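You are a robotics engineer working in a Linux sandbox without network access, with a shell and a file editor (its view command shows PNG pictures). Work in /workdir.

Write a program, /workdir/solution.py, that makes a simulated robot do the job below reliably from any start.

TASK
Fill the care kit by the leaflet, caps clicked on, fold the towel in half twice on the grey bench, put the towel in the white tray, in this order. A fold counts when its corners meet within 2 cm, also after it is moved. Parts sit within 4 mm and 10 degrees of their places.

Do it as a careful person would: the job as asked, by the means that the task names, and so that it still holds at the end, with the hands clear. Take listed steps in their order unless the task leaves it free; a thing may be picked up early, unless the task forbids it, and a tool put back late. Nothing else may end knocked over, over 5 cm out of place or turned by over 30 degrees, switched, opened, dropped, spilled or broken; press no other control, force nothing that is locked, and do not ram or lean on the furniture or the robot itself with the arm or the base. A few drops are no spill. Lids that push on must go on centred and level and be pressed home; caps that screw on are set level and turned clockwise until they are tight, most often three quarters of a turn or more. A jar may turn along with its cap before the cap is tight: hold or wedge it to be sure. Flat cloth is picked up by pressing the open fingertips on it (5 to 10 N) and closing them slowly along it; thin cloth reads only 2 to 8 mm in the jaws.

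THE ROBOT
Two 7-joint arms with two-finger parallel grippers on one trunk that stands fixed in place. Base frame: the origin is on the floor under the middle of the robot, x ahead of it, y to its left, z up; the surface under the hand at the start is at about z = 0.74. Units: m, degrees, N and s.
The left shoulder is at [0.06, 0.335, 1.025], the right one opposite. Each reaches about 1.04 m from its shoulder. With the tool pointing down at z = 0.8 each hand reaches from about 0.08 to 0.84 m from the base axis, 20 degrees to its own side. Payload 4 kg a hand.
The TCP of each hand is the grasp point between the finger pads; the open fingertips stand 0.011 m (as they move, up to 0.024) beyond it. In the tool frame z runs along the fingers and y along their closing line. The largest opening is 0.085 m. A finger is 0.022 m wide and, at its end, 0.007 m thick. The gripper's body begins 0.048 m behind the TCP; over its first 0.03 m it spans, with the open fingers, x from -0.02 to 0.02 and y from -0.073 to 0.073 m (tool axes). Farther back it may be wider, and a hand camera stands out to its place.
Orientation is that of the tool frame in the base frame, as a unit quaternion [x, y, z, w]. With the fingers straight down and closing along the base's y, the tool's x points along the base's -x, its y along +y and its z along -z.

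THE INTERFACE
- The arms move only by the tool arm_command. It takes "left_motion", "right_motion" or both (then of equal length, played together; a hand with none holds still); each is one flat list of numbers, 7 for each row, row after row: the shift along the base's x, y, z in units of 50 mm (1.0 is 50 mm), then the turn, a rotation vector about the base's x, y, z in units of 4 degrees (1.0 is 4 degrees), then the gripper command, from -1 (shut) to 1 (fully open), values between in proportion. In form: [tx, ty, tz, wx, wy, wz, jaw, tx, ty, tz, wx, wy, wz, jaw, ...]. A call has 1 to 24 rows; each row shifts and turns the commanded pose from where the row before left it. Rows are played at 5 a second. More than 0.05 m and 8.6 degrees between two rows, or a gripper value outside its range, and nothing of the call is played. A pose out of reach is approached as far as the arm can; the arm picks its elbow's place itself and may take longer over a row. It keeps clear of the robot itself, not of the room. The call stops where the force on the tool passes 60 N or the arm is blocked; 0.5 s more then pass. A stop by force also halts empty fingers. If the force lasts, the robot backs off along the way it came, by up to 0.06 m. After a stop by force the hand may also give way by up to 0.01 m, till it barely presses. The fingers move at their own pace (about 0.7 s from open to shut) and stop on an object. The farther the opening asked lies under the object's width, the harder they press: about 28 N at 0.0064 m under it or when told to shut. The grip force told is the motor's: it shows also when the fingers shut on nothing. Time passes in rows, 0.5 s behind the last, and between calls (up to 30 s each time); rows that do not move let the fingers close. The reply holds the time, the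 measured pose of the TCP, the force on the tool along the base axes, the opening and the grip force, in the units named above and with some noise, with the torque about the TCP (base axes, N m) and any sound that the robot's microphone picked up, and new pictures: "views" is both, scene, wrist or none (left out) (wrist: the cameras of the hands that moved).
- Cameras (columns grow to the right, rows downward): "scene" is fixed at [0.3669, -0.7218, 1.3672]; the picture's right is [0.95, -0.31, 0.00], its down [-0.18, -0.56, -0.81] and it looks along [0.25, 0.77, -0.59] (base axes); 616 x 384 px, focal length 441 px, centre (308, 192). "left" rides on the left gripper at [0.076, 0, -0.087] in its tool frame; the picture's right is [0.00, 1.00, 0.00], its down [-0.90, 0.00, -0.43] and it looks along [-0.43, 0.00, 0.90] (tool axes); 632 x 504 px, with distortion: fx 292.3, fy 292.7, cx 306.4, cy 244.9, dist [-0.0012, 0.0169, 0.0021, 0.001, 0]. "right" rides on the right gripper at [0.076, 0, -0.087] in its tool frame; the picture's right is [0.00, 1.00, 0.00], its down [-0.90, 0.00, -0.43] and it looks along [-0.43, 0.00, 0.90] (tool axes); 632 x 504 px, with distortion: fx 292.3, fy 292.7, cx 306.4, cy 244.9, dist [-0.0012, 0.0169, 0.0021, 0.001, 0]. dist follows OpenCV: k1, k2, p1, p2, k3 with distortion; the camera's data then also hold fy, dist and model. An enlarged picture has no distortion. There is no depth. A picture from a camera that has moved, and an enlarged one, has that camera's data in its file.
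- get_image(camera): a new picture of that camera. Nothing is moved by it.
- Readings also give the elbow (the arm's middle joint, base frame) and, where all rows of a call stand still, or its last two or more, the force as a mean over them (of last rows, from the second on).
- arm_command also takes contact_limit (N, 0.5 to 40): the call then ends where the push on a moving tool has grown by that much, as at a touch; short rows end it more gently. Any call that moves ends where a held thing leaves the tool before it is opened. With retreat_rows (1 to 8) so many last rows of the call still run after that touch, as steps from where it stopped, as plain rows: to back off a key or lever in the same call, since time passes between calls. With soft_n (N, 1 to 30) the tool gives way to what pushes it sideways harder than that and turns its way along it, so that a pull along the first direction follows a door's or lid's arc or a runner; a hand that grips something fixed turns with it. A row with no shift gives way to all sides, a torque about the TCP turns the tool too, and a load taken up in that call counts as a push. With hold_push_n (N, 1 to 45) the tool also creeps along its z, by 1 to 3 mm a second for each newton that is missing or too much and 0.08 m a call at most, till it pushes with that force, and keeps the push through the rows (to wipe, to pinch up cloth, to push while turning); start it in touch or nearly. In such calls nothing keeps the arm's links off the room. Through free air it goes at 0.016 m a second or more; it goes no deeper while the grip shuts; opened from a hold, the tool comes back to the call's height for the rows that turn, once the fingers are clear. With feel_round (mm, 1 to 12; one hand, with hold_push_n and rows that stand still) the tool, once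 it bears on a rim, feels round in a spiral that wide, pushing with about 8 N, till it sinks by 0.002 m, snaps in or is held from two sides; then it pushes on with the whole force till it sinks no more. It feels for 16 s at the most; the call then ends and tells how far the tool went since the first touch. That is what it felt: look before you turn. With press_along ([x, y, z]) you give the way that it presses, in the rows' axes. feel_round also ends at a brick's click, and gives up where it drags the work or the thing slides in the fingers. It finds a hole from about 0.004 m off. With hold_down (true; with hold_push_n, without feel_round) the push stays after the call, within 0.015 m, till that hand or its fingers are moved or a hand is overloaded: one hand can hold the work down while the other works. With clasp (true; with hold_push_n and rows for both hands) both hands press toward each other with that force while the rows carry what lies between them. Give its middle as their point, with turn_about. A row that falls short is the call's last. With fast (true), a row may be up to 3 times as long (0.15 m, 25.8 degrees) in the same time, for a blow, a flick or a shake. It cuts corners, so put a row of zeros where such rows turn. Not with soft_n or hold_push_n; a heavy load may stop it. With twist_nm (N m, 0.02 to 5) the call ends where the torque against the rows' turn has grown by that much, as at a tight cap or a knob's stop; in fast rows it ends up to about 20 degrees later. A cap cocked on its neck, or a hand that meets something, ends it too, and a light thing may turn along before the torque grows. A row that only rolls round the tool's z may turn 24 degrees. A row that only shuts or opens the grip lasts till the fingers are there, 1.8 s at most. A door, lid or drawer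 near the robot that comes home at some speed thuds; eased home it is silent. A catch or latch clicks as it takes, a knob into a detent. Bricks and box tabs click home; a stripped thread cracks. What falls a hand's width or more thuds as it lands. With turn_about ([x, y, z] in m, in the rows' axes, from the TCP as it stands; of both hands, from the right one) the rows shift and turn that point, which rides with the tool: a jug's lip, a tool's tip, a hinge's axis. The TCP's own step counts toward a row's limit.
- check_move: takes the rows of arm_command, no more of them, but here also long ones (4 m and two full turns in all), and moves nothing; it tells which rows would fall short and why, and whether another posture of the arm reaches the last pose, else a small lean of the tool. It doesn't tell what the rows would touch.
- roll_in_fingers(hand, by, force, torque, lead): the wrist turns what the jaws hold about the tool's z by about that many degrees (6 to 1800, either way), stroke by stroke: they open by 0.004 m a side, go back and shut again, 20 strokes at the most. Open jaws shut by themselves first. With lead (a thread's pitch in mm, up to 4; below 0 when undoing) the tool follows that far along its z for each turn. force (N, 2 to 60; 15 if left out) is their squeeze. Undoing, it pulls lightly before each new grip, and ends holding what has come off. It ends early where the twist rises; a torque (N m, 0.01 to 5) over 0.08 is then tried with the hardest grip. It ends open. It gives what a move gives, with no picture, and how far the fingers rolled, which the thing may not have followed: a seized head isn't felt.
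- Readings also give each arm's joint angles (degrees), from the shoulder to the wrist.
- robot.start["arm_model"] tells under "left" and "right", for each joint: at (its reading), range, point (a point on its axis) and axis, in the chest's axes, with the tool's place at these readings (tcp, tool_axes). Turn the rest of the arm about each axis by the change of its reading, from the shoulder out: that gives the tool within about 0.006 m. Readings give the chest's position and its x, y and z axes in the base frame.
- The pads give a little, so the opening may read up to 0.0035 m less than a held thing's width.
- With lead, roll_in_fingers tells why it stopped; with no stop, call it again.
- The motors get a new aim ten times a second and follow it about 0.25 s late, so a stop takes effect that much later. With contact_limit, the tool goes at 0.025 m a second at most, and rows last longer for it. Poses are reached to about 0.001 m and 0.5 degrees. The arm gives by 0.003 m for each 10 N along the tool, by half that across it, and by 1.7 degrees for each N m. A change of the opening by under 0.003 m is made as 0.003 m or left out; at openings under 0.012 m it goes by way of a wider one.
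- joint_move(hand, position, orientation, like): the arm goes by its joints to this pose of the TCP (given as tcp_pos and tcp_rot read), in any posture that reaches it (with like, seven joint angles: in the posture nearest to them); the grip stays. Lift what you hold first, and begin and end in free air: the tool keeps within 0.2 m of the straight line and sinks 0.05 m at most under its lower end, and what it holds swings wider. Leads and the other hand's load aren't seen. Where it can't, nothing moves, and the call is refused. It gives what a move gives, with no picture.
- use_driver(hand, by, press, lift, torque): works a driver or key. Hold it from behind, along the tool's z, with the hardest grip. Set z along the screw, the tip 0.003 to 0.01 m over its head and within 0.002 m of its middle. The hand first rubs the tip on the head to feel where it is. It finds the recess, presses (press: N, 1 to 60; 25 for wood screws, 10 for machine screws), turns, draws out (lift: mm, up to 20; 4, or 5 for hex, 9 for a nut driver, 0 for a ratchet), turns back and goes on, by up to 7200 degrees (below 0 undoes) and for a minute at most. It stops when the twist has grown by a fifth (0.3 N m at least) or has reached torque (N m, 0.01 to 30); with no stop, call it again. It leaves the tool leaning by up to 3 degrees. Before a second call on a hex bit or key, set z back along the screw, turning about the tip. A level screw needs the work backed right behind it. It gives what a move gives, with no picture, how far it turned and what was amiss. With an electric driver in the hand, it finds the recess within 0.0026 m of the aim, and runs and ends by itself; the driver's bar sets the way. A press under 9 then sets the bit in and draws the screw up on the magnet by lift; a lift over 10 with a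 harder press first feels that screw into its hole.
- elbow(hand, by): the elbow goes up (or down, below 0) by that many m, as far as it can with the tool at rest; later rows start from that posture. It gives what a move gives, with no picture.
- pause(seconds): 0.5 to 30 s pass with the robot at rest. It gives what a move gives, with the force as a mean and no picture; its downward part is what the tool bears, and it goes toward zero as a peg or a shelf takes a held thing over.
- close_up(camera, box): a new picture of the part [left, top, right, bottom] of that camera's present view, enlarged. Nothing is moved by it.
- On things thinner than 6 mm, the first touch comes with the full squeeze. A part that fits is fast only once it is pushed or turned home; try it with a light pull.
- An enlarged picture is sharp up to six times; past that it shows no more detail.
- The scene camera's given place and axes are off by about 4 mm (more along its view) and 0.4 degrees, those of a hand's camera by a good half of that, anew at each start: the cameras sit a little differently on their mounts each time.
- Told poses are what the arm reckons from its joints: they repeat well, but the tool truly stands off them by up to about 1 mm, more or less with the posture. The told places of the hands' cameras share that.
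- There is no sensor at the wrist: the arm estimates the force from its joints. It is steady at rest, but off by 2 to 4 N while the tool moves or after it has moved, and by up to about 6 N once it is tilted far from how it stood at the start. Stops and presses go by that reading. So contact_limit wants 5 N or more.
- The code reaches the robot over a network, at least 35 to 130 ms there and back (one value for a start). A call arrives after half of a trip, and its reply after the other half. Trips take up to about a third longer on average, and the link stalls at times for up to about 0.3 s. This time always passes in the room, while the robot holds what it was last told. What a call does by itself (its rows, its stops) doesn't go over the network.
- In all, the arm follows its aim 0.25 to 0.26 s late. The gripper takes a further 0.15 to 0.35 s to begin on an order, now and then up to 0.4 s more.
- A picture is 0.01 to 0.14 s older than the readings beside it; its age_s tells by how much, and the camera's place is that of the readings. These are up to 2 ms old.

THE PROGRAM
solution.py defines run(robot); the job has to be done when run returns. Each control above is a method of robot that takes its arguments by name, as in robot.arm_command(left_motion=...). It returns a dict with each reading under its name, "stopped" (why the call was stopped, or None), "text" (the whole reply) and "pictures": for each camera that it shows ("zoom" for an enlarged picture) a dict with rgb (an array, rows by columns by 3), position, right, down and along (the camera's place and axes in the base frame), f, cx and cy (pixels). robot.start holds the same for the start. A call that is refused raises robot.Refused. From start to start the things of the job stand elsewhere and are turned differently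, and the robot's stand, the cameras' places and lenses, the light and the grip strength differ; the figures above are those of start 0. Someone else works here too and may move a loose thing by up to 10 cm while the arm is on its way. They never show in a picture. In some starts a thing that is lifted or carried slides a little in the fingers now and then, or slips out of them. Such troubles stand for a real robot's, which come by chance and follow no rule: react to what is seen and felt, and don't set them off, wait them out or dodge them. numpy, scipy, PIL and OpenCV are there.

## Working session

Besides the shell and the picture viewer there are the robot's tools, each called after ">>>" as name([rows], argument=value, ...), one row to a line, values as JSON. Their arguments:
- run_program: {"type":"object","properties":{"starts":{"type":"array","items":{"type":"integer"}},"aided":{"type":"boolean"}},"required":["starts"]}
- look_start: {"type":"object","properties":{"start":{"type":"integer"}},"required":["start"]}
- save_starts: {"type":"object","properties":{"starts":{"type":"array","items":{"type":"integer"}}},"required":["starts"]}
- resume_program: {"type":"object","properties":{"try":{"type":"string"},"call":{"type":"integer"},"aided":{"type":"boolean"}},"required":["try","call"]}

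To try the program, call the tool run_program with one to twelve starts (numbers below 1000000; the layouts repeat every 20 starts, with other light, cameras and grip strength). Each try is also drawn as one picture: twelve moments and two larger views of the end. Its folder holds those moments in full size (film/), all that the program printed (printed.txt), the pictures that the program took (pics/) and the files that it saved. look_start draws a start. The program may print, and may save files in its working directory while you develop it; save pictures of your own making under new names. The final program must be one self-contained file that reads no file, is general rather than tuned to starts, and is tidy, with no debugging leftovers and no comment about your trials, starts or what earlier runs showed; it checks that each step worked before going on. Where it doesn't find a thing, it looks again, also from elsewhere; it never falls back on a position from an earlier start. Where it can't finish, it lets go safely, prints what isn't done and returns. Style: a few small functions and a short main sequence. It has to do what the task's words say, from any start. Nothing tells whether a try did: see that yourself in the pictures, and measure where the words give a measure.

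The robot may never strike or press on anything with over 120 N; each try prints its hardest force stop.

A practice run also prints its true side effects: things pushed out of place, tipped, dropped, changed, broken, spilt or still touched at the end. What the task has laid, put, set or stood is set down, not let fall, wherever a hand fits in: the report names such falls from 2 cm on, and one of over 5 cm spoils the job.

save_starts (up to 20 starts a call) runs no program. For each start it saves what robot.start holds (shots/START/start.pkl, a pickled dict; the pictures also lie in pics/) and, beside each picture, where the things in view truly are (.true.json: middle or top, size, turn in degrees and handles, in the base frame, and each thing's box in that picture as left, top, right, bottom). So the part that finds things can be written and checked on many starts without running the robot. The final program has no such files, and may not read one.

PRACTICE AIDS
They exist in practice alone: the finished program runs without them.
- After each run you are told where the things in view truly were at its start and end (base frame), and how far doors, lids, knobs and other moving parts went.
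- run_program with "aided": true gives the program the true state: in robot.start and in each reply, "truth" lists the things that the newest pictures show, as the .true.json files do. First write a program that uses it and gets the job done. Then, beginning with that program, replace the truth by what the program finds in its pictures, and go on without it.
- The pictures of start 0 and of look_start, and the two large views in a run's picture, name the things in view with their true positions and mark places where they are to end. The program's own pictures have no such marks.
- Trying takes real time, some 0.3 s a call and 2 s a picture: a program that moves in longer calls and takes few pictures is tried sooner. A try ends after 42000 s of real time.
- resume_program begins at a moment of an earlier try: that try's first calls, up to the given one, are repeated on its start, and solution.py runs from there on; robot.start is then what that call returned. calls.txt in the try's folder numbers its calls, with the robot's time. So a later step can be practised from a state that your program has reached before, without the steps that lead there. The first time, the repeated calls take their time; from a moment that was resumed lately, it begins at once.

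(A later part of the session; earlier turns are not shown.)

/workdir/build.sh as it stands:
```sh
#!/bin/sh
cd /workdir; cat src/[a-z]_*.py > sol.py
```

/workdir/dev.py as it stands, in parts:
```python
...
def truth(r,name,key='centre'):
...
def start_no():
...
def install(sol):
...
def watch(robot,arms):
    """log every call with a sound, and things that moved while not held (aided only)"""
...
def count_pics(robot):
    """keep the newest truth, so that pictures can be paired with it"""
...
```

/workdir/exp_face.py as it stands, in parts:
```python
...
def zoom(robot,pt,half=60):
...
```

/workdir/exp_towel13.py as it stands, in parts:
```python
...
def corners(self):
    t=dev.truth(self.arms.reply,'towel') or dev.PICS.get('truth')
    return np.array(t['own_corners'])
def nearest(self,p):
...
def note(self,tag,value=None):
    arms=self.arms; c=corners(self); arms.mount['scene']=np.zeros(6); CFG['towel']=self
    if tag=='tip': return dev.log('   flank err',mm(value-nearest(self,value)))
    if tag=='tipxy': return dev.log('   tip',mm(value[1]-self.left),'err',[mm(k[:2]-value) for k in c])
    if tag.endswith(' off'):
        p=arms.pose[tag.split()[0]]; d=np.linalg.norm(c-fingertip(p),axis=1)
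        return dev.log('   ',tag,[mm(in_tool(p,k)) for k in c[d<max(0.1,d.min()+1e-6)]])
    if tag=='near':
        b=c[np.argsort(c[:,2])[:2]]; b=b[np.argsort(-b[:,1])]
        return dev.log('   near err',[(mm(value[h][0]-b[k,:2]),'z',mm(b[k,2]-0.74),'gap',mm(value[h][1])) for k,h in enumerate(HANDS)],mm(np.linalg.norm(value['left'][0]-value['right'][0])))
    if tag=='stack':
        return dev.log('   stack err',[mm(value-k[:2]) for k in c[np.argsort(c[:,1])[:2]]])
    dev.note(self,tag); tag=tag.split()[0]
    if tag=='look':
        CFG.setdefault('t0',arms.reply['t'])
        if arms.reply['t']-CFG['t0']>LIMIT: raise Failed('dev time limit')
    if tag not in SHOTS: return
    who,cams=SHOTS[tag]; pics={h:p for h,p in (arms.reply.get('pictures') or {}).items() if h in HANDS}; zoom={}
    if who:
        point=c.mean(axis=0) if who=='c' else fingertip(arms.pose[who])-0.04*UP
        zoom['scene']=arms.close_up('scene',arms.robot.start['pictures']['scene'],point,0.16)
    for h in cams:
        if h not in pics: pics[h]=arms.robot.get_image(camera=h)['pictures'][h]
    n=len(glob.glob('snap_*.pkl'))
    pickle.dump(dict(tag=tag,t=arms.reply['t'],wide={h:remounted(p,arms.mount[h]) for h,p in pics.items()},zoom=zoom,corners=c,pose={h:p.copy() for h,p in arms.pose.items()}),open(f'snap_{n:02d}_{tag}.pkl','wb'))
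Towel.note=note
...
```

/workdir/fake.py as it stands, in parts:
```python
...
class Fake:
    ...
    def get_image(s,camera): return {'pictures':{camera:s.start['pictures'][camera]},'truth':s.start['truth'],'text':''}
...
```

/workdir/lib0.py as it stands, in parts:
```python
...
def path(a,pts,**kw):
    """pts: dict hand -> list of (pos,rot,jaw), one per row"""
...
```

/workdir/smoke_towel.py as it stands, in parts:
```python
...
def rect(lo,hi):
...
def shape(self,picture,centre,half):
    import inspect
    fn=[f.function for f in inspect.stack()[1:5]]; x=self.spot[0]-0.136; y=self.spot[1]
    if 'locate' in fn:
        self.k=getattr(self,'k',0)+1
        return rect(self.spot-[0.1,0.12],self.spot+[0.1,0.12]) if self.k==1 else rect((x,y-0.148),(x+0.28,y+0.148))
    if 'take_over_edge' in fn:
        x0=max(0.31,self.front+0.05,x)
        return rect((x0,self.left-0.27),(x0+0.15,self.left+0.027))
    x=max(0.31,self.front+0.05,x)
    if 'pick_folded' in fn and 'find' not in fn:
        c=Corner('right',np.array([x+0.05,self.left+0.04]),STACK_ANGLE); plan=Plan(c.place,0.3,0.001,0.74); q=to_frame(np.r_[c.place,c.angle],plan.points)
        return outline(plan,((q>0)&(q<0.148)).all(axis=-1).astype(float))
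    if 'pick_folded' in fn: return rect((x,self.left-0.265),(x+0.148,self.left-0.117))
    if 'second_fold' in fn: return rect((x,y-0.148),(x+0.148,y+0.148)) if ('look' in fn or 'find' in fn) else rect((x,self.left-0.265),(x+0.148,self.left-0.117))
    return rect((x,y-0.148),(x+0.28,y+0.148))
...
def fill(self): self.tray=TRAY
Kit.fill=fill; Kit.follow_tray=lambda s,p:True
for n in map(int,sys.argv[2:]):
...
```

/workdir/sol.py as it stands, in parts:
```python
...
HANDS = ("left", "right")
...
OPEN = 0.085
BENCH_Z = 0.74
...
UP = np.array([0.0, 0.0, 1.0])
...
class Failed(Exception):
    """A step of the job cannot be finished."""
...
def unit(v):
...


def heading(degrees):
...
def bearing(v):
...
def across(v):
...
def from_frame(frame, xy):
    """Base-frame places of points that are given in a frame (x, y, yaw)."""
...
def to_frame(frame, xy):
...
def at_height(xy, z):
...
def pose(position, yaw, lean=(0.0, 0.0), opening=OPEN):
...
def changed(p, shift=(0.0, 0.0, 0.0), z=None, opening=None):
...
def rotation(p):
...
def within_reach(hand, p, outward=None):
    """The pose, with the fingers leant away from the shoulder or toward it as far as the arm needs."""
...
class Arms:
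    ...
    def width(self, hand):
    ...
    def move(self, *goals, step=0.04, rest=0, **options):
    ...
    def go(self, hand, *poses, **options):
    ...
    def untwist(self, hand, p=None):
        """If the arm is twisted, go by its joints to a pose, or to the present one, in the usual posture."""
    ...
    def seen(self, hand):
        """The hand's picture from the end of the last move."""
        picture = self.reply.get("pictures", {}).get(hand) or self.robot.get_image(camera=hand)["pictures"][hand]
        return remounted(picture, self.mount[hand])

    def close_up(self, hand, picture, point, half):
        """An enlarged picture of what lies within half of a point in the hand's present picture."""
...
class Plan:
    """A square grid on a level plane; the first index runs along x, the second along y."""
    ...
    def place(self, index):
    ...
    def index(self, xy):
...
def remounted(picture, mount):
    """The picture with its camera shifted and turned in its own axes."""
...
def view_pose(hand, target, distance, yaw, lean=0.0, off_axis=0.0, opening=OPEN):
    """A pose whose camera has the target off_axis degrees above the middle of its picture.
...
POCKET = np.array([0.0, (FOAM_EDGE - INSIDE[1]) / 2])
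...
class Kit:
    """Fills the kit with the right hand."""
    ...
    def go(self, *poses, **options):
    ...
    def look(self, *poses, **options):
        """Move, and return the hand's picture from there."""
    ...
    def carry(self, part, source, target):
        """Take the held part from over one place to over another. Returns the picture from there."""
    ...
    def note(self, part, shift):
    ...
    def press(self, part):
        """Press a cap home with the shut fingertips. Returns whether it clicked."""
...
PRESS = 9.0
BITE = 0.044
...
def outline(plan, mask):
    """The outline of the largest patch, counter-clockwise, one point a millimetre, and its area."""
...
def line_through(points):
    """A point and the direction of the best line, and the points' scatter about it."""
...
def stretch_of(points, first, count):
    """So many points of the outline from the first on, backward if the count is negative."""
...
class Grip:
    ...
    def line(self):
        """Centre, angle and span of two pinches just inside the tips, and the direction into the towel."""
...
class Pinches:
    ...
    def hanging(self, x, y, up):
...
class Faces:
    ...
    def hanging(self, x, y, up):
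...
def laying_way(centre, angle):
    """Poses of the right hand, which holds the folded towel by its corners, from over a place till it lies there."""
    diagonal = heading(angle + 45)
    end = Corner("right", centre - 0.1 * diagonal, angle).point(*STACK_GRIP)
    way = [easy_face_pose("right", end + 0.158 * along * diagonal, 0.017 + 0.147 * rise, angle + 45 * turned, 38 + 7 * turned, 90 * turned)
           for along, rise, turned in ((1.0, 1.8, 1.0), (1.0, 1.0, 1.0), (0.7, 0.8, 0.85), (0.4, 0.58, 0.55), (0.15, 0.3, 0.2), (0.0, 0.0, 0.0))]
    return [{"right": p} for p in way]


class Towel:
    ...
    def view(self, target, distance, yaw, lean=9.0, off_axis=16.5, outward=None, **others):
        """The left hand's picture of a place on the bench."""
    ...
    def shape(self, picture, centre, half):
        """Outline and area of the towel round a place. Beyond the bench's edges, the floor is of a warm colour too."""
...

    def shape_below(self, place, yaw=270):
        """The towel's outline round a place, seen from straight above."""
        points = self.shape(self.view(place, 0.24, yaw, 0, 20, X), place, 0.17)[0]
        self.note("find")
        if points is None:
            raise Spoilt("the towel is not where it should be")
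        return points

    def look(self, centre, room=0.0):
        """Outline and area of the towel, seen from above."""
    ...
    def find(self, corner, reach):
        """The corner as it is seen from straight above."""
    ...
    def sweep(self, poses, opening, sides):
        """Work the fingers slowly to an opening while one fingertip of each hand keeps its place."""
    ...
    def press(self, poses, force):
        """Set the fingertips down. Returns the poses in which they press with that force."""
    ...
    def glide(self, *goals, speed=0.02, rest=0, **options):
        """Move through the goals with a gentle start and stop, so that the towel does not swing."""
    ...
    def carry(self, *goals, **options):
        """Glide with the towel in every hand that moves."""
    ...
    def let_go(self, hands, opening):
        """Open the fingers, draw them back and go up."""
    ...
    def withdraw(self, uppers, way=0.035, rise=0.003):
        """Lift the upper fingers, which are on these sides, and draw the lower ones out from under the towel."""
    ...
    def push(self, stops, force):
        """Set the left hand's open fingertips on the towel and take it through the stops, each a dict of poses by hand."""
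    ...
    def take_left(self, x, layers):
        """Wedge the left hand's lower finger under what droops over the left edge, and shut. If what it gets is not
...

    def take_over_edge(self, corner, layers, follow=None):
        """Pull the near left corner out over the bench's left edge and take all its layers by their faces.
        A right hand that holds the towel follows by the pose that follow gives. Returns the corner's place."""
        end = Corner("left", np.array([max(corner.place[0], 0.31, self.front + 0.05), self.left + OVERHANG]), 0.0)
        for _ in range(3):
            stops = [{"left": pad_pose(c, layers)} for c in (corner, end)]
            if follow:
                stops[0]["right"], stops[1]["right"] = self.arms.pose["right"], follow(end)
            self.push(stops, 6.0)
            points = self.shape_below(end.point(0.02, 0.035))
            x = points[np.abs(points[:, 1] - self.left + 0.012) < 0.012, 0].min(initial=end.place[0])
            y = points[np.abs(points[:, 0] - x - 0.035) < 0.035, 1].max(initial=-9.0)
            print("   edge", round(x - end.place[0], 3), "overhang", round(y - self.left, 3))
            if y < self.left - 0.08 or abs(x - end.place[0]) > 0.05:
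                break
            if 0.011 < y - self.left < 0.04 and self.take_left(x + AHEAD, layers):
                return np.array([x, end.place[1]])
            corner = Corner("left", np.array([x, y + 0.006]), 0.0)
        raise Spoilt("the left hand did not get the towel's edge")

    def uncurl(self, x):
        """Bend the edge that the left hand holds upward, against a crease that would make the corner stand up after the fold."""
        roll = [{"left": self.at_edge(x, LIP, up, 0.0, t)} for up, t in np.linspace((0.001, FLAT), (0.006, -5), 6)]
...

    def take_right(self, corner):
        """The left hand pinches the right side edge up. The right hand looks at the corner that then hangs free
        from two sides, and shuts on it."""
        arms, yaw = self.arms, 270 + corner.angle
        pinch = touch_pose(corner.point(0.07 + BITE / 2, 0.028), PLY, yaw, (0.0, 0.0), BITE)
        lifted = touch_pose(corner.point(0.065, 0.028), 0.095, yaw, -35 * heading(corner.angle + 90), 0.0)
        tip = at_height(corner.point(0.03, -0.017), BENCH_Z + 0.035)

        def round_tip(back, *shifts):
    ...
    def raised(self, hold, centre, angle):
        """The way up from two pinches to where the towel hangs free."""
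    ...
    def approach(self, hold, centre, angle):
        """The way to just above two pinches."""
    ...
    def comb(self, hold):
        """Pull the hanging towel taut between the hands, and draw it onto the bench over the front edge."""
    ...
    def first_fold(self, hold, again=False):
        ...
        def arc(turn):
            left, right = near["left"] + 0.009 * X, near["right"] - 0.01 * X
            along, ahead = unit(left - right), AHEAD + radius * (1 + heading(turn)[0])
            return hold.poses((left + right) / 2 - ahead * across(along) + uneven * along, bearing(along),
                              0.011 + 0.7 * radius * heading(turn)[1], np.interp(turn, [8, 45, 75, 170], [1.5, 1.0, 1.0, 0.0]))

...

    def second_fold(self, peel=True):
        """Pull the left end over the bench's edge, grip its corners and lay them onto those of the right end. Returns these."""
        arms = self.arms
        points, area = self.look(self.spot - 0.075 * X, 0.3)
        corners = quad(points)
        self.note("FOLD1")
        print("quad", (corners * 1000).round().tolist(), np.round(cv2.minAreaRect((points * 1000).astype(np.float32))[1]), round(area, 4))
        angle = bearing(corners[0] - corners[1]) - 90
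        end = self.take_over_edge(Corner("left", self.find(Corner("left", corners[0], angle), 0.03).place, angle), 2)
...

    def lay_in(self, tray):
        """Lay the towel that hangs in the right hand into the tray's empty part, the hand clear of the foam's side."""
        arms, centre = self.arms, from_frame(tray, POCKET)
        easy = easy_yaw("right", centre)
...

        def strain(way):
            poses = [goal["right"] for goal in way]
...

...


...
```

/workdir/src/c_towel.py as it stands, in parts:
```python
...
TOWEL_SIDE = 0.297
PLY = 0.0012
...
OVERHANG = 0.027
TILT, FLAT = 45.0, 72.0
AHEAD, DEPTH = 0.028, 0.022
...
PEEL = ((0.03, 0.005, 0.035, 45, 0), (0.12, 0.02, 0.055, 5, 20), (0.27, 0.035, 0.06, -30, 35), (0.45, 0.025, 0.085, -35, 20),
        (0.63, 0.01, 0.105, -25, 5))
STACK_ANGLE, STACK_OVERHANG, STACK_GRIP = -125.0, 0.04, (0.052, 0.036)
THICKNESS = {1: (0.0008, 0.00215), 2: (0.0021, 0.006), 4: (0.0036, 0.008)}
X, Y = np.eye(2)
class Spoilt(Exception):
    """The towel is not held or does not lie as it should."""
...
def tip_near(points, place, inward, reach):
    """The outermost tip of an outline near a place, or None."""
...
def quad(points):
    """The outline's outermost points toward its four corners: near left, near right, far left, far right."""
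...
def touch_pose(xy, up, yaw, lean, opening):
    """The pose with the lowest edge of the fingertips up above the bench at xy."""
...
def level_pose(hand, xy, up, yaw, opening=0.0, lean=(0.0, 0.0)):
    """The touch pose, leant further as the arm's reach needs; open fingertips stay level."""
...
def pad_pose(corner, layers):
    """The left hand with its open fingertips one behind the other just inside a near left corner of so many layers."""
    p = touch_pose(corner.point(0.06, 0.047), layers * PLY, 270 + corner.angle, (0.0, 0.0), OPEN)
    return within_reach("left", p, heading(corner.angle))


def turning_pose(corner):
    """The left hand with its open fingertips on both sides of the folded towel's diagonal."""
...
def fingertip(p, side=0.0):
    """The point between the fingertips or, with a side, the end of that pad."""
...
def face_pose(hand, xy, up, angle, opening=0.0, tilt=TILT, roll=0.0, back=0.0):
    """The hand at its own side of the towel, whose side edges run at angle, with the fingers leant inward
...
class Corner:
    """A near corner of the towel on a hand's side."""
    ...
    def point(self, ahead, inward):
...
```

```bash
cd /workdir && python3 - <<'EOF'
import re
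p='src/c_towel.py'; s=open(p).read()
s=s.replace('''STACK_ANGLE, STACK_OVERHANG, STACK_GRIP = -125.0, 0.04, (0.052, 0.036)
''','''EDGE_GRIPS = {1: (AHEAD, OVERHANG, 0.0), 2: (0.058, OVERHANG, 0.0), 4: (0.048, 0.037, -8.0)}
STACK_GRIP = (0.018, 0.026)
''')
s=s.replace('''    """The left hand with its open fingertips one behind the other just inside a near left corner of so many layers."""
    p = touch_pose(''','''    """The left hand with its open fingertips just inside a near left corner of so many layers: one behind the other,
    or, to turn the folded towel, on both sides of its diagonal."""
    if layers == 4:
        return level_pose("left", corner.point(0.068, 0.074), layers * PLY, 135 + corner.angle, OPEN)
    p = touch_pose(''')
s=re.sub(r'def turning_pose.*?\n\n\n','',s,flags=re.S)
open(p,'w').write(s)

p='src/d_fold.py'; s=open(p).read()
s=s.replace('''angle + 45 * turned, 38 + 7 * turned, 90 * turned)''','''angle + 45 * turned, 48 - 3 * turned, 90 * turned)''')
s=s.replace('''    def shape_below(self, place, yaw=270):
        """The towel's outline round a place, seen from straight above."""
        points = self.shape(self.view(place, 0.24, yaw, 0, 20, X), place, 0.17)[0]''','''    def shape_below(self, place):
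        """The towel's outline round a place, seen from straight above."""
        yaw = 90 if self.arms.pose["left"][3] < 150 else 270
        points = self.shape(self.view(place, 0.24, yaw, 0, 20, X), place, 0.17)[0]''')
a=s.index('    def take_over_edge'); b=s.index('    def take_right')
s=s[:a]+'''    def take_over_edge(self, corner, layers, follow=None):
        """Pull a corner out over the bench's left edge and take all its layers by their faces.
        A right hand that holds the towel follows by the pose that follow gives. Returns the corner's place."""
        ahead, out, angle = EDGE_GRIPS[layers]
        end = Corner("left", np.array([max(corner.place[0], 0.31, self.front + 0.05), self.left + out]), angle)
        for _ in range(3):
            stops = [{"left": pad_pose(c, layers)} for c in (corner, end)]
            if follow:
                stops[0]["right"], stops[1]["right"] = self.arms.pose["right"], follow(end)
            self.push(stops, 6.0)
            points = self.shape_below(end.point(0.02, 0.035))
            x = points[np.abs(points[:, 1] - self.left + 0.012) < 0.012, 0].min(initial=end.place[0] + 0.1) - (out + 0.024) * heading(angle)[1]
            y = points[np.abs(points[:, 0] - x - 0.035) < 0.035, 1].max(initial=-9.0)
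            print("   edge", round(x - end.place[0], 3), "overhang", round(y - self.left, 3))
            if y < self.left - 0.08 or abs(x - end.place[0]) > 0.05:
                break
            if -0.016 < y - end.place[1] < 0.013 and self.take_left(x + ahead, layers):
                return np.array([x, end.place[1]])
            corner = Corner("left", np.array([x, y + 0.006]), angle)
        raise Spoilt("the left hand did not get the towel's edge")

'''+s[b:]
s=s.replace('near["left"] + 0.009 * X, near["right"] - 0.01 * X','near["left"] + [0.013, 0.004], near["right"] + [-0.012, 0.004]')
a=s.index('    def second_fold'); b=s.index('    def lay_in')
s=s[:a]+'''    def second_fold(self, way=PEEL):
        """Pull the left end over the bench's edge, grip it and lay it onto the right end. Returns the corners there.
        It lands a little too far back and is drawn forward, which pulls its free part straight."""
        arms = self.arms
        points, area = self.look(self.spot - 0.075 * X, 0.3)
        corners = quad(points)
        self.note("FOLD1")
        print("quad", (corners * 1000).round().tolist(), np.round(cv2.minAreaRect((points * 1000).astype(np.float32))[1]), round(area, 4))
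        angle = bearing(corners[0] - corners[1]) - 90
        end = self.take_over_edge(Corner("left", self.find(Corner("left", corners[0], angle), 0.03).place, angle), 2)
        self.note("left off")
        start, near = fingertip(arms.pose["left"])[:2], end - TOWEL_SIDE * Y + 0.012 * Y

        def over(share, aside, up, tilt, skew):
            angle = bearing(end - near) - 90
            goal = Corner("right", near, angle).point(start[0] - end[0] - 0.002, end[1] - start[1] + 0.008)
            return {"left": face_pose("left", start + share * (goal - start) + aside * X, up, share * angle + skew, 0.0, tilt)}

        self.carry(*[over(*node) for node in way[:-4]], rest=1, views="wrist")
        self.note("arc2")
        seen = tip_near(self.shape(arms.seen("left"), near, 0.16)[0], near, unit(X + Y), 0.06)
        near = seen.place if seen else near
        self.note("stack", near)
        self.carry(*[over(*node) for node in way[-4:]], speed=0.015, rest=1)
        self.note("over")
        self.withdraw({"left": -1.0})
        return Corner("right", near, bearing(end - near) - 90)

    # ------------------------------------------------------------ stowing

    def pick_folded(self, corners):
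        """Turn the folded towel's open side out over the left edge, and take it with the left hand. Returns the corners' place."""
        corners = self.find(corners, 0.04)
        self.note("FOLD2")
        return self.take_over_edge(Corner("left", corners.place, corners.angle + 90), 4)

    def hand_over(self, place):
        """Lift the folded towel, whose corners lie at a place beside the left hand's fingers, and pass them to the right hand."""
        arms, angle = self.arms, EDGE_GRIPS[4][2]
        self.note("left off")
        start, top = fingertip(arms.pose["left"])[:2], np.array([max(0.4, self.front + 0.12), self.left - 0.22])
        self.carry(*[{"left": face_pose("left", start + share * (top - start), up, 0.0, 0.0, tilt, roll)} for share, up, tilt, roll in (
            (0.0, 0.02, FLAT, 0), (0.1, 0.08, 60, 20), (0.35, 0.19, 45, 70), (1.0, 0.29, TILT + angle, 90))], speed=0.03)
        tips = fingertip(arms.pose["left"]) + rotation(arms.pose["left"]).apply([start[0] - place[0], 0.0, place[1] - start[1]]) * -1
        self.note("tip", tips)
        grip = face_pose("right", top, 0.29, 0.0, 0.0, TILT, 90)
        grip = changed(grip, tips + rotation(grip).apply([STACK_GRIP[0], 0.0, STACK_GRIP[1]]) - fingertip(grip))
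        arms.go("right", changed(grip, rotation(grip).apply(-0.07 * UP), opening=0.07), step=0.05)
        self.note("offered")
        arms.go("right", changed(grip, opening=0.07), step=0.02, rest=1)
        arms.go("right", grip, rest=1)
        self.note("right off")
        if arms.width("right") < THICKNESS[4][0]:
            self.let_go(["right"], 0.07)
            raise Spoilt("the right hand did not get all layers")
        self.let_go(["left"], 0.03)
        arms.go("left", changed(arms.pose["left"], 0.12 * np.r_[Y, 0.0]))
        self.note("passed")

'''+s[b:]
s+='''        self.pat(changed(way[-1]["right"], rotation(way[-1]["right"]).apply([-0.007, 0.0, -0.021])))

    def pat(self, p):
        """Press the corners flat with the right hand's shut fingers."""
        p = changed(p, (BENCH_Z + 0.016 - fingertip(p)[2]) * UP)
        self.arms.go("right", changed(p, 0.05 * UP))
        self.press({"right": p}, 5.0)
        self.arms.go("right", changed(p, 0.02 * UP), within_reach("right", changed(p, 0.1 * UP)), step=0.03)
        self.note("patted")
'''
open(p,'w').write(s)
s=open('src/c_towel.py').read()
a=s.index('PEEL = '); b=s.index('EDGE_GRIPS')
s=s[:a]+'''PEEL = ((0.03, 0.005, 0.035, 45, 0), (0.12, 0.01, 0.055, 5, 8), (0.27, 0.015, 0.06, -30, 12), (0.45, 0.015, 0.075, -35, 8),
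        (0.63, 0.015, 0.09, -25, 0), (0.8, 0.02, 0.075, -40, 0), (0.95, 0.02, 0.04, -40, 0), (1.0, 0.015, 0.018, -40, 0), (1.0, 0.0, 0.014, -40, 0))
'''+s[b:]
open('src/c_towel.py','w').write(s)
EOF
./build.sh; python3 - <<'EOF'
import sys; sys.path.insert(0,'/workdir')
from sol import *
# geometry check of the V handover
p=face_pose('left',np.array([0.4,0.3]),0.001,0,0,FLAT); print('tool axes at wedge',rotation(p).as_matrix().round(2).T)
for tilt in (37,45,53):
    L=face_pose('left',np.array([0.4,0.1]),0.29,0,0,tilt,90); R=face_pose('right',np.array([0.4,0.1]),0.29,0,0,45,90)
    a=np.radians(-8)
    edgeA=rotation(L).apply([np.cos(a),0,-np.sin(a)]); edgeB=rotation(L).apply([np.sin(a),0,np.cos(a)])
    print(tilt,edgeA.round(2),edgeB.round(2),'right z',rotation(R).apply(UP).round(2),'right x',rotation(R).apply([1,0,0]).round(2))
EOF
```

```text
tool axes at wedge [[ 1.    0.    0.  ]
 [-0.   -0.31  0.95]
 [ 0.   -0.95 -0.31]]
37 [ 0.    0.71 -0.71] [-0.   -0.71 -0.71] right z [ 0.    0.71 -0.71] right x [-0.   -0.71 -0.71]
45 [ 0.   0.6 -0.8] [-0.  -0.8 -0.6] right z [ 0.    0.71 -0.71] right x [-0.   -0.71 -0.71]
53 [ 0.    0.48 -0.87] [-0.   -0.87 -0.48] right z [ 0.    0.71 -0.71] right x [-0.   -0.71 -0.71]
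```

```bash
cd /workdir && python3 - <<'EOF'
p='src/d_fold.py'; s=open(p).read()
s=s.replace('''            x = points[np.abs(points[:, 1] - self.left + 0.012) < 0.012, 0].min(initial=end.place[0] + 0.1) - (out + 0.024) * heading(angle)[1]
''','''            x = (points[np.abs(points[:, 1] - self.left + 0.012) < 0.012, 0] - (out + 0.024) * heading(angle)[1]).min(initial=end.place[0])
''')
s=s.replace('''rotation(arms.pose["left"]).apply([start[0] - place[0], 0.0, place[1] - start[1]]) * -1''','''rotation(arms.pose["left"]).apply([place[0] - start[0], 0.0, start[1] - place[1]])''')
open(p,'w').write(s)
EOF
./build.sh
cat > exp_towel14.py <<'EOF'
import sys; sys.path.insert(0,'/workdir')
import os, sol, dev, json, pickle, glob, copy
from sol import *
dev.install(sol)
CFG={}
def corners(self):
    t=dev.truth(self.arms.reply,'towel') or dev.PICS.get('truth')
    return np.array(t['own_corners'])
def nearest(self,p):
    c=corners(self); return c[np.linalg.norm(c-p,axis=1).argmin()]
def in_tool(p,c): return rotation(p).inv().apply(c-fingertip(p))
mm=lambda v:(np.asarray(v)*1000).round().astype(int).tolist()
# tag: (hand whose fingertips the scene camera enlarges or 'c' for the corners, hand cameras to take)
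SHOTS={'lifted':(None,[]),'gripped':('left',[]),'FOLD1':(None,[]),'FOLD2':(None,[]),'look':(None,[]),'END':('c',[]),
       'laid':('right',[]),'off':('c',[]),'find':(None,[]),'arc':(None,[]),'arc2':('left',[]),'over':('left',[]),'offered':('left',['right'])}
def note(self,tag,value=None):
    arms=self.arms; c=corners(self); arms.mount['scene']=np.zeros(6); CFG['towel']=self
    if tag=='tip': return dev.log('   tip err',mm(value-nearest(self,value)))
    if tag.endswith(' off'):
        p=arms.pose[tag.split()[0]]; d=np.linalg.norm(c-fingertip(p),axis=1)
        return dev.log('   ',tag,[mm(in_tool(p,k)) for k in c[d<max(0.1,d.min()+1e-6)]],'w',round(arms.width(tag.split()[0])*1000,1))
    if tag=='near':
        b=c[np.argsort(c[:,2])[:2]]; b=b[np.argsort(-b[:,1])]
        return dev.log('   near err',[(mm(value[h][0]-b[k,:2]),'z',mm(b[k,2]-0.74),'gap',mm(value[h][1])) for k,h in enumerate(HANDS)],mm(np.linalg.norm(value['left'][0]-value['right'][0])))
    if tag=='stack':
        return dev.log('   stack err',[mm(value-k[:2]) for k in c[np.argsort(c[:,1])[:2]]])
    dev.note(self,tag); tag=tag.split()[0]
    if tag=='look':
        CFG.setdefault('t0',arms.reply['t'])
        if arms.reply['t']-CFG['t0']>LIMIT: raise Failed('dev time limit')
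    if tag not in SHOTS: return
    who,cams=SHOTS[tag]; pics={h:p for h,p in (arms.reply.get('pictures') or {}).items() if h in HANDS}; zoom={}
    if who:
        point=c.mean(axis=0) if who=='c' else fingertip(arms.pose[who])-0.04*UP
        zoom['scene']=arms.close_up('scene',arms.robot.start['pictures']['scene'],point,0.16)
    for h in cams:
        if h not in pics: pics[h]=arms.robot.get_image(camera=h)['pictures'][h]
    n=len(glob.glob('snap_*.pkl'))
    pickle.dump(dict(tag=tag,t=arms.reply['t'],wide={h:remounted(p,arms.mount[h]) for h,p in pics.items()},zoom=zoom,corners=c,pose={h:p.copy() for h,p in arms.pose.items()}),open(f'snap_{n:02d}_{tag}.pkl','wb'))
Towel.note=note
# ---- pass 1 variants: along the outline, inset, to the left, bite, turn
PINCH={'F':(0,0.037,0.0,0.07,0),'A':(0,0.03,0.013,0.044,0),'G':(22,0.022,0.0,0.044,-90),'P':(50,0.022,0.0,0.044,-90)}
real_lay_out=Towel.lay_out
def lay_out(self,grip,hold):
    if CFG.get('passed'): return real_lay_out(self,grip,hold)
    CFG['passed']=True; arms=self.arms
    run,inset,side,bite,turn=PINCH[CFG['v'][0]]; t=copy.copy(grip.ends['left'])
    if run:
        t.place=CFG['points'][(t.index+run)%len(CFG['points'])]; t.inward=across(line_through(stretch_of(CFG['points'],t.index+run-12,24))[1])
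    t.place=t.place-side*across(t.inward); grip.ends['left']=t; grip.inset={'left':inset,'right':0.026}
    centre,angle,hold.span,inward=grip.line(); plain=hold.poses; bites={'left':bite,'right':BITE}
    def poses(centre,angle,up,opening=0.0,tilt=(0.0,0.0)):
        p=plain(centre,angle,up,opening,tilt); w=bite if opening else 0.0
        if turn: p['left']=level_pose('left',hold.point('left',centre,angle),up,angle+180+turn,w,-heading(angle)*np.linalg.norm(tilt) if opening else tilt)
        else: p['left']=touch_pose(hold.point('left',centre,angle),up,p['left'][3],p['left'][4:6],w)
        return p
    hold.poses=poses; ways={'left':-heading(angle) if turn else inward,'right':inward}
    above,near=self.approach(hold,centre,angle)
    arms.move(above,step=0.05)
    for hand in HANDS: arms.untwist(hand)
    arms.move(near,step=0.05,rest=1)
    p=self.press(hold.poses(centre,angle,PLY/2,BITE,inward*np.degrees(PLY/BITE)),PRESS); self.note('pressed')
    self.sweep(p,0.0,{h:np.round(rotation(q).apply([0.0,1.0,0.0])[:2]@ways[h]*0.7) for h,q in p.items()}); self.note('shut')
    a,b=[fingertip(arms.pose[h])[:2] for h in HANDS]; centre,angle,hold.span=(a+b)/2,bearing(a-b),np.linalg.norm(a-b)-0.008
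    self.carry(hold.poses(centre,angle,0.04),speed=0.02)
    self.carry(*self.raised(hold,centre,angle),speed=0.04)
    self.comb(hold)
    self.glide(hold.hanging(arms.pose['left'][0]+0.02,self.spot[1],0.005),rest=1)
    self.let_go(HANDS,0.06)
Towel.lay_out=lay_out
real_ranked=sol.ranked
def ranked(points,found,combed):
    CFG['points']=points; return real_ranked(points,found,combed)
sol.ranked=ranked
END=PEEL[-4:]
WAYS={'p':PEEL,
      'a':tuple(((1-heading(t)[0])/2,0.0,0.014+0.1*heading(t)[1],np.clip(90-t,-40,FLAT),0.0) for t in range(15,106,15))+END,
      'l':((0.04,0,0.03,40,0),(0.12,0,0.04,0,0),(0.25,0,0.042,-35,0),(0.45,0.005,0.042,-40,0),(0.63,0.01,0.042,-40,0),(0.8,0.015,0.038,-40,0),(0.95,0.015,0.03,-40,0))+END[2:]}
real_second=Towel.second_fold
Towel.second_fold=lambda self:real_second(self,WAYS[CFG['v'][1]])
def fill(self): dev.log('VARIANT',CFG['v'])
Kit.fill=fill
Kit.locate_tray=lambda self:np.array([CFG['towel'].front+0.24,CFG['towel'].left-0.23,0.0])
real_lay_in=Towel.lay_in
def lay_in(self,tray):
    real_lay_in(self,tray); arms=self.arms; c=from_frame(tray,POCKET)
    arms.go('right',within_reach('right',changed(arms.pose['right'],z=BENCH_Z+0.17)))
    arms.go('right',within_reach('right',view_pose('right',at_height(c,BENCH_Z),0.3,arms.pose['right'][3],0,20)),rest=1,views='wrist')
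    self.note('END'); dev.log('in tray',mm(to_frame(tray,corners(self))-POCKET))
Towel.lay_in=lay_in
def run(robot):
    s=dev.start_no(); dev.watch(robot,None); dev.count_pics(robot); CFG.clear(); k=STARTS.index(s) if s in STARTS else s
    CFG.update(v='FAGP'[k%4]+'pal'[k%3])
    sol.run(robot)
LIMIT=75
STARTS=[180,181,182,183,184,189,193,194,195,196,197,199]
EOF
python3 - <<'EOF'
p='/workdir/smoke_towel.py'; s=open(p).read()
a=s.index("    if 'take_over_edge' in fn:"); b=s.index("    if 'pick_folded' in fn: return")
s=s[:a]+'''    if 'take_over_edge' in fn and 'pick_folded' not in fn:
        x0=max(0.31,self.front+0.05,x)
        return rect((x0,self.left-0.27),(x0+0.15,self.left+0.027))
    x=max(0.31,self.front+0.05,x)
    if 'pick_folded' in fn and 'find' not in fn:
        c=np.array([x,self.left+0.037]); plan=Plan(c,0.3,0.001,0.74); q=to_frame(np.r_[c,-98.],plan.points)
        return outline(plan,((q>0)&(q<0.148)).all(axis=-1).astype(float))
'''+s[b:]
s=s.replace("Kit.fill=fill; Kit.follow_tray","if not os.environ.get('NOKIT'): Kit.fill=fill\nKit.follow_tray")
open(p,'w').write(s)
EOF
NOKIT=1 python3 smoke_towel.py exp_towel14 0 1 2 3 10 6; tail -30 /tmp/fake_start0/log.txt | grep -v "^      " | cut -c1-170
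```

```text
0 98 210 {} GAPS {'rightgrip': 0.037, 'offered': 0.013, 'right off': 0.015} LOW {'look area 0.0471l': -0.004, 'look area 0.0471r': -0.004, 'pressedl': -0.009, 'pressedr': -0.007, 'shutl': -0.001, 'shutr': -0.002, 'findl': -0.006, 'FOLD2l': 0.0} ['END']
FOLD2      t151.4 real1 stop=None |l [0.422, 0.108, 0.892] F[0.0, 0.0, 0.0] w85.0 |r [0.48, -0.55, 1.02] F[0.0, 0.0, 0.0] w85.0
slid       t160.7 real1 stop=None |l [0.459, 0.361, 0.836] F[0.0, 0.0, 0.0] w85.0 |r [0.48, -0.55, 1.02] F[0.0, 0.0, 0.0] w85.0
find       t162.4 real2 stop=None |l [0.417, 0.459, 0.892] F[0.0, 0.0, 0.0] w85.0 |r [0.48, -0.55, 1.02] F[0.0, 0.0, 0.0] w85.0
   edge 0.0 overhang 0.036
under      t171.0 real2 stop=None |l [0.45, 0.41, 0.782] F[0.0, 0.0, 0.0] w78.0 |r [0.48, -0.55, 1.02] F[0.0, 0.0, 0.0] w85.0
gripped    t175.2 real2 stop=None |l [0.451, 0.432, 0.749] F[0.0, 0.0, 0.0] w1.6 |r [0.48, -0.55, 1.02] F[0.0, 0.0, 0.0] w85.0
    left off [[78, 70, 216]] w 1.6
   tip err [-57, -14, 345]
offered    t184.6 real2 stop=None |l [0.472, 0.201, 1.05] F[0.0, 0.0, 0.0] w1.6 |r [0.472, 0.107, 1.122] F[0.0, 0.0, 0.0] w70.0
    right off [[216, -57, 228]] w 1.6
passed     t190.3 real2 stop=None |l [0.472, 0.351, 1.14] F[0.0, 0.0, 0.0] w30.0 |r [0.472, 0.157, 1.072] F[0.0, 0.0, 0.0] w1.6
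ways [np.float64(0.45), np.float64(0.51), np.float64(0.2)]
overtray   t193.8 real2 stop=None |l [0.472, 0.351, 1.14] F[0.0, 0.0, 0.0] w30.0 |r [0.647, 0.05, 1.039] F[0.0, 0.0, 0.0] w1.6
laid       t199.1 real2 stop=None |l [0.472, 0.351, 1.14] F[0.0, 0.0, 0.0] w30.0 |r [0.529, 0.174, 0.773] F[0.0, 0.0, 0.0] w1.6
off        t203.0 real2 stop=None |l [0.472, 0.351, 1.14] F[0.0, 0.0, 0.0] w30.0 |r [0.49, 0.174, 0.87] F[0.0, 0.0, 0.0] w18.0
patted     t207.6 real2 stop=None |l [0.472, 0.351, 1.14] F[0.0, 0.0, 0.0] w30.0 |r [0.514, 0.181, 0.872] F[0.0, 0.0, 0.0] w1.6
END        t210.0 real2 stop=None |l [0.472, 0.351, 1.14] F[0.0, 0.0, 0.0] w30.0 |r [0.592, 0.168, 0.952] F[0.0, 0.0, 0.0] w85.0
in tray [[103, -26], [91, 82], [-63, 61], [-40, -28]]Traceback (most recent call last):
  File "/workdir/smoke_towel.py", line 72, in <module>
    ex.run(f)
    ~~~~~~^^^
  File "/workdir/exp_towel14.py", line 94, in run
    sol.run(robot)
    ~~~~~~~^^^^^^^
  File "/workdir/sol.py", line 1694, in run
    fold_and_stow(towel, kit, undone)
    ~~~~~~~~~~~~~^^^^^^^^^^^^^^^^^^^^
  File "/workdir/sol.py", line 1679, in fold_and_stow
    tray = kit.locate_tray()
  File "/workdir/exp_towel14.py", line 83, in <lambda>
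    Kit.locate_tray=lambda self:np.array([CFG['towel'].front+0.24,CFG['towel'].left-0.23,0.0])
                                          ~~~^^^^^^^^^
KeyError: 'towel'
```

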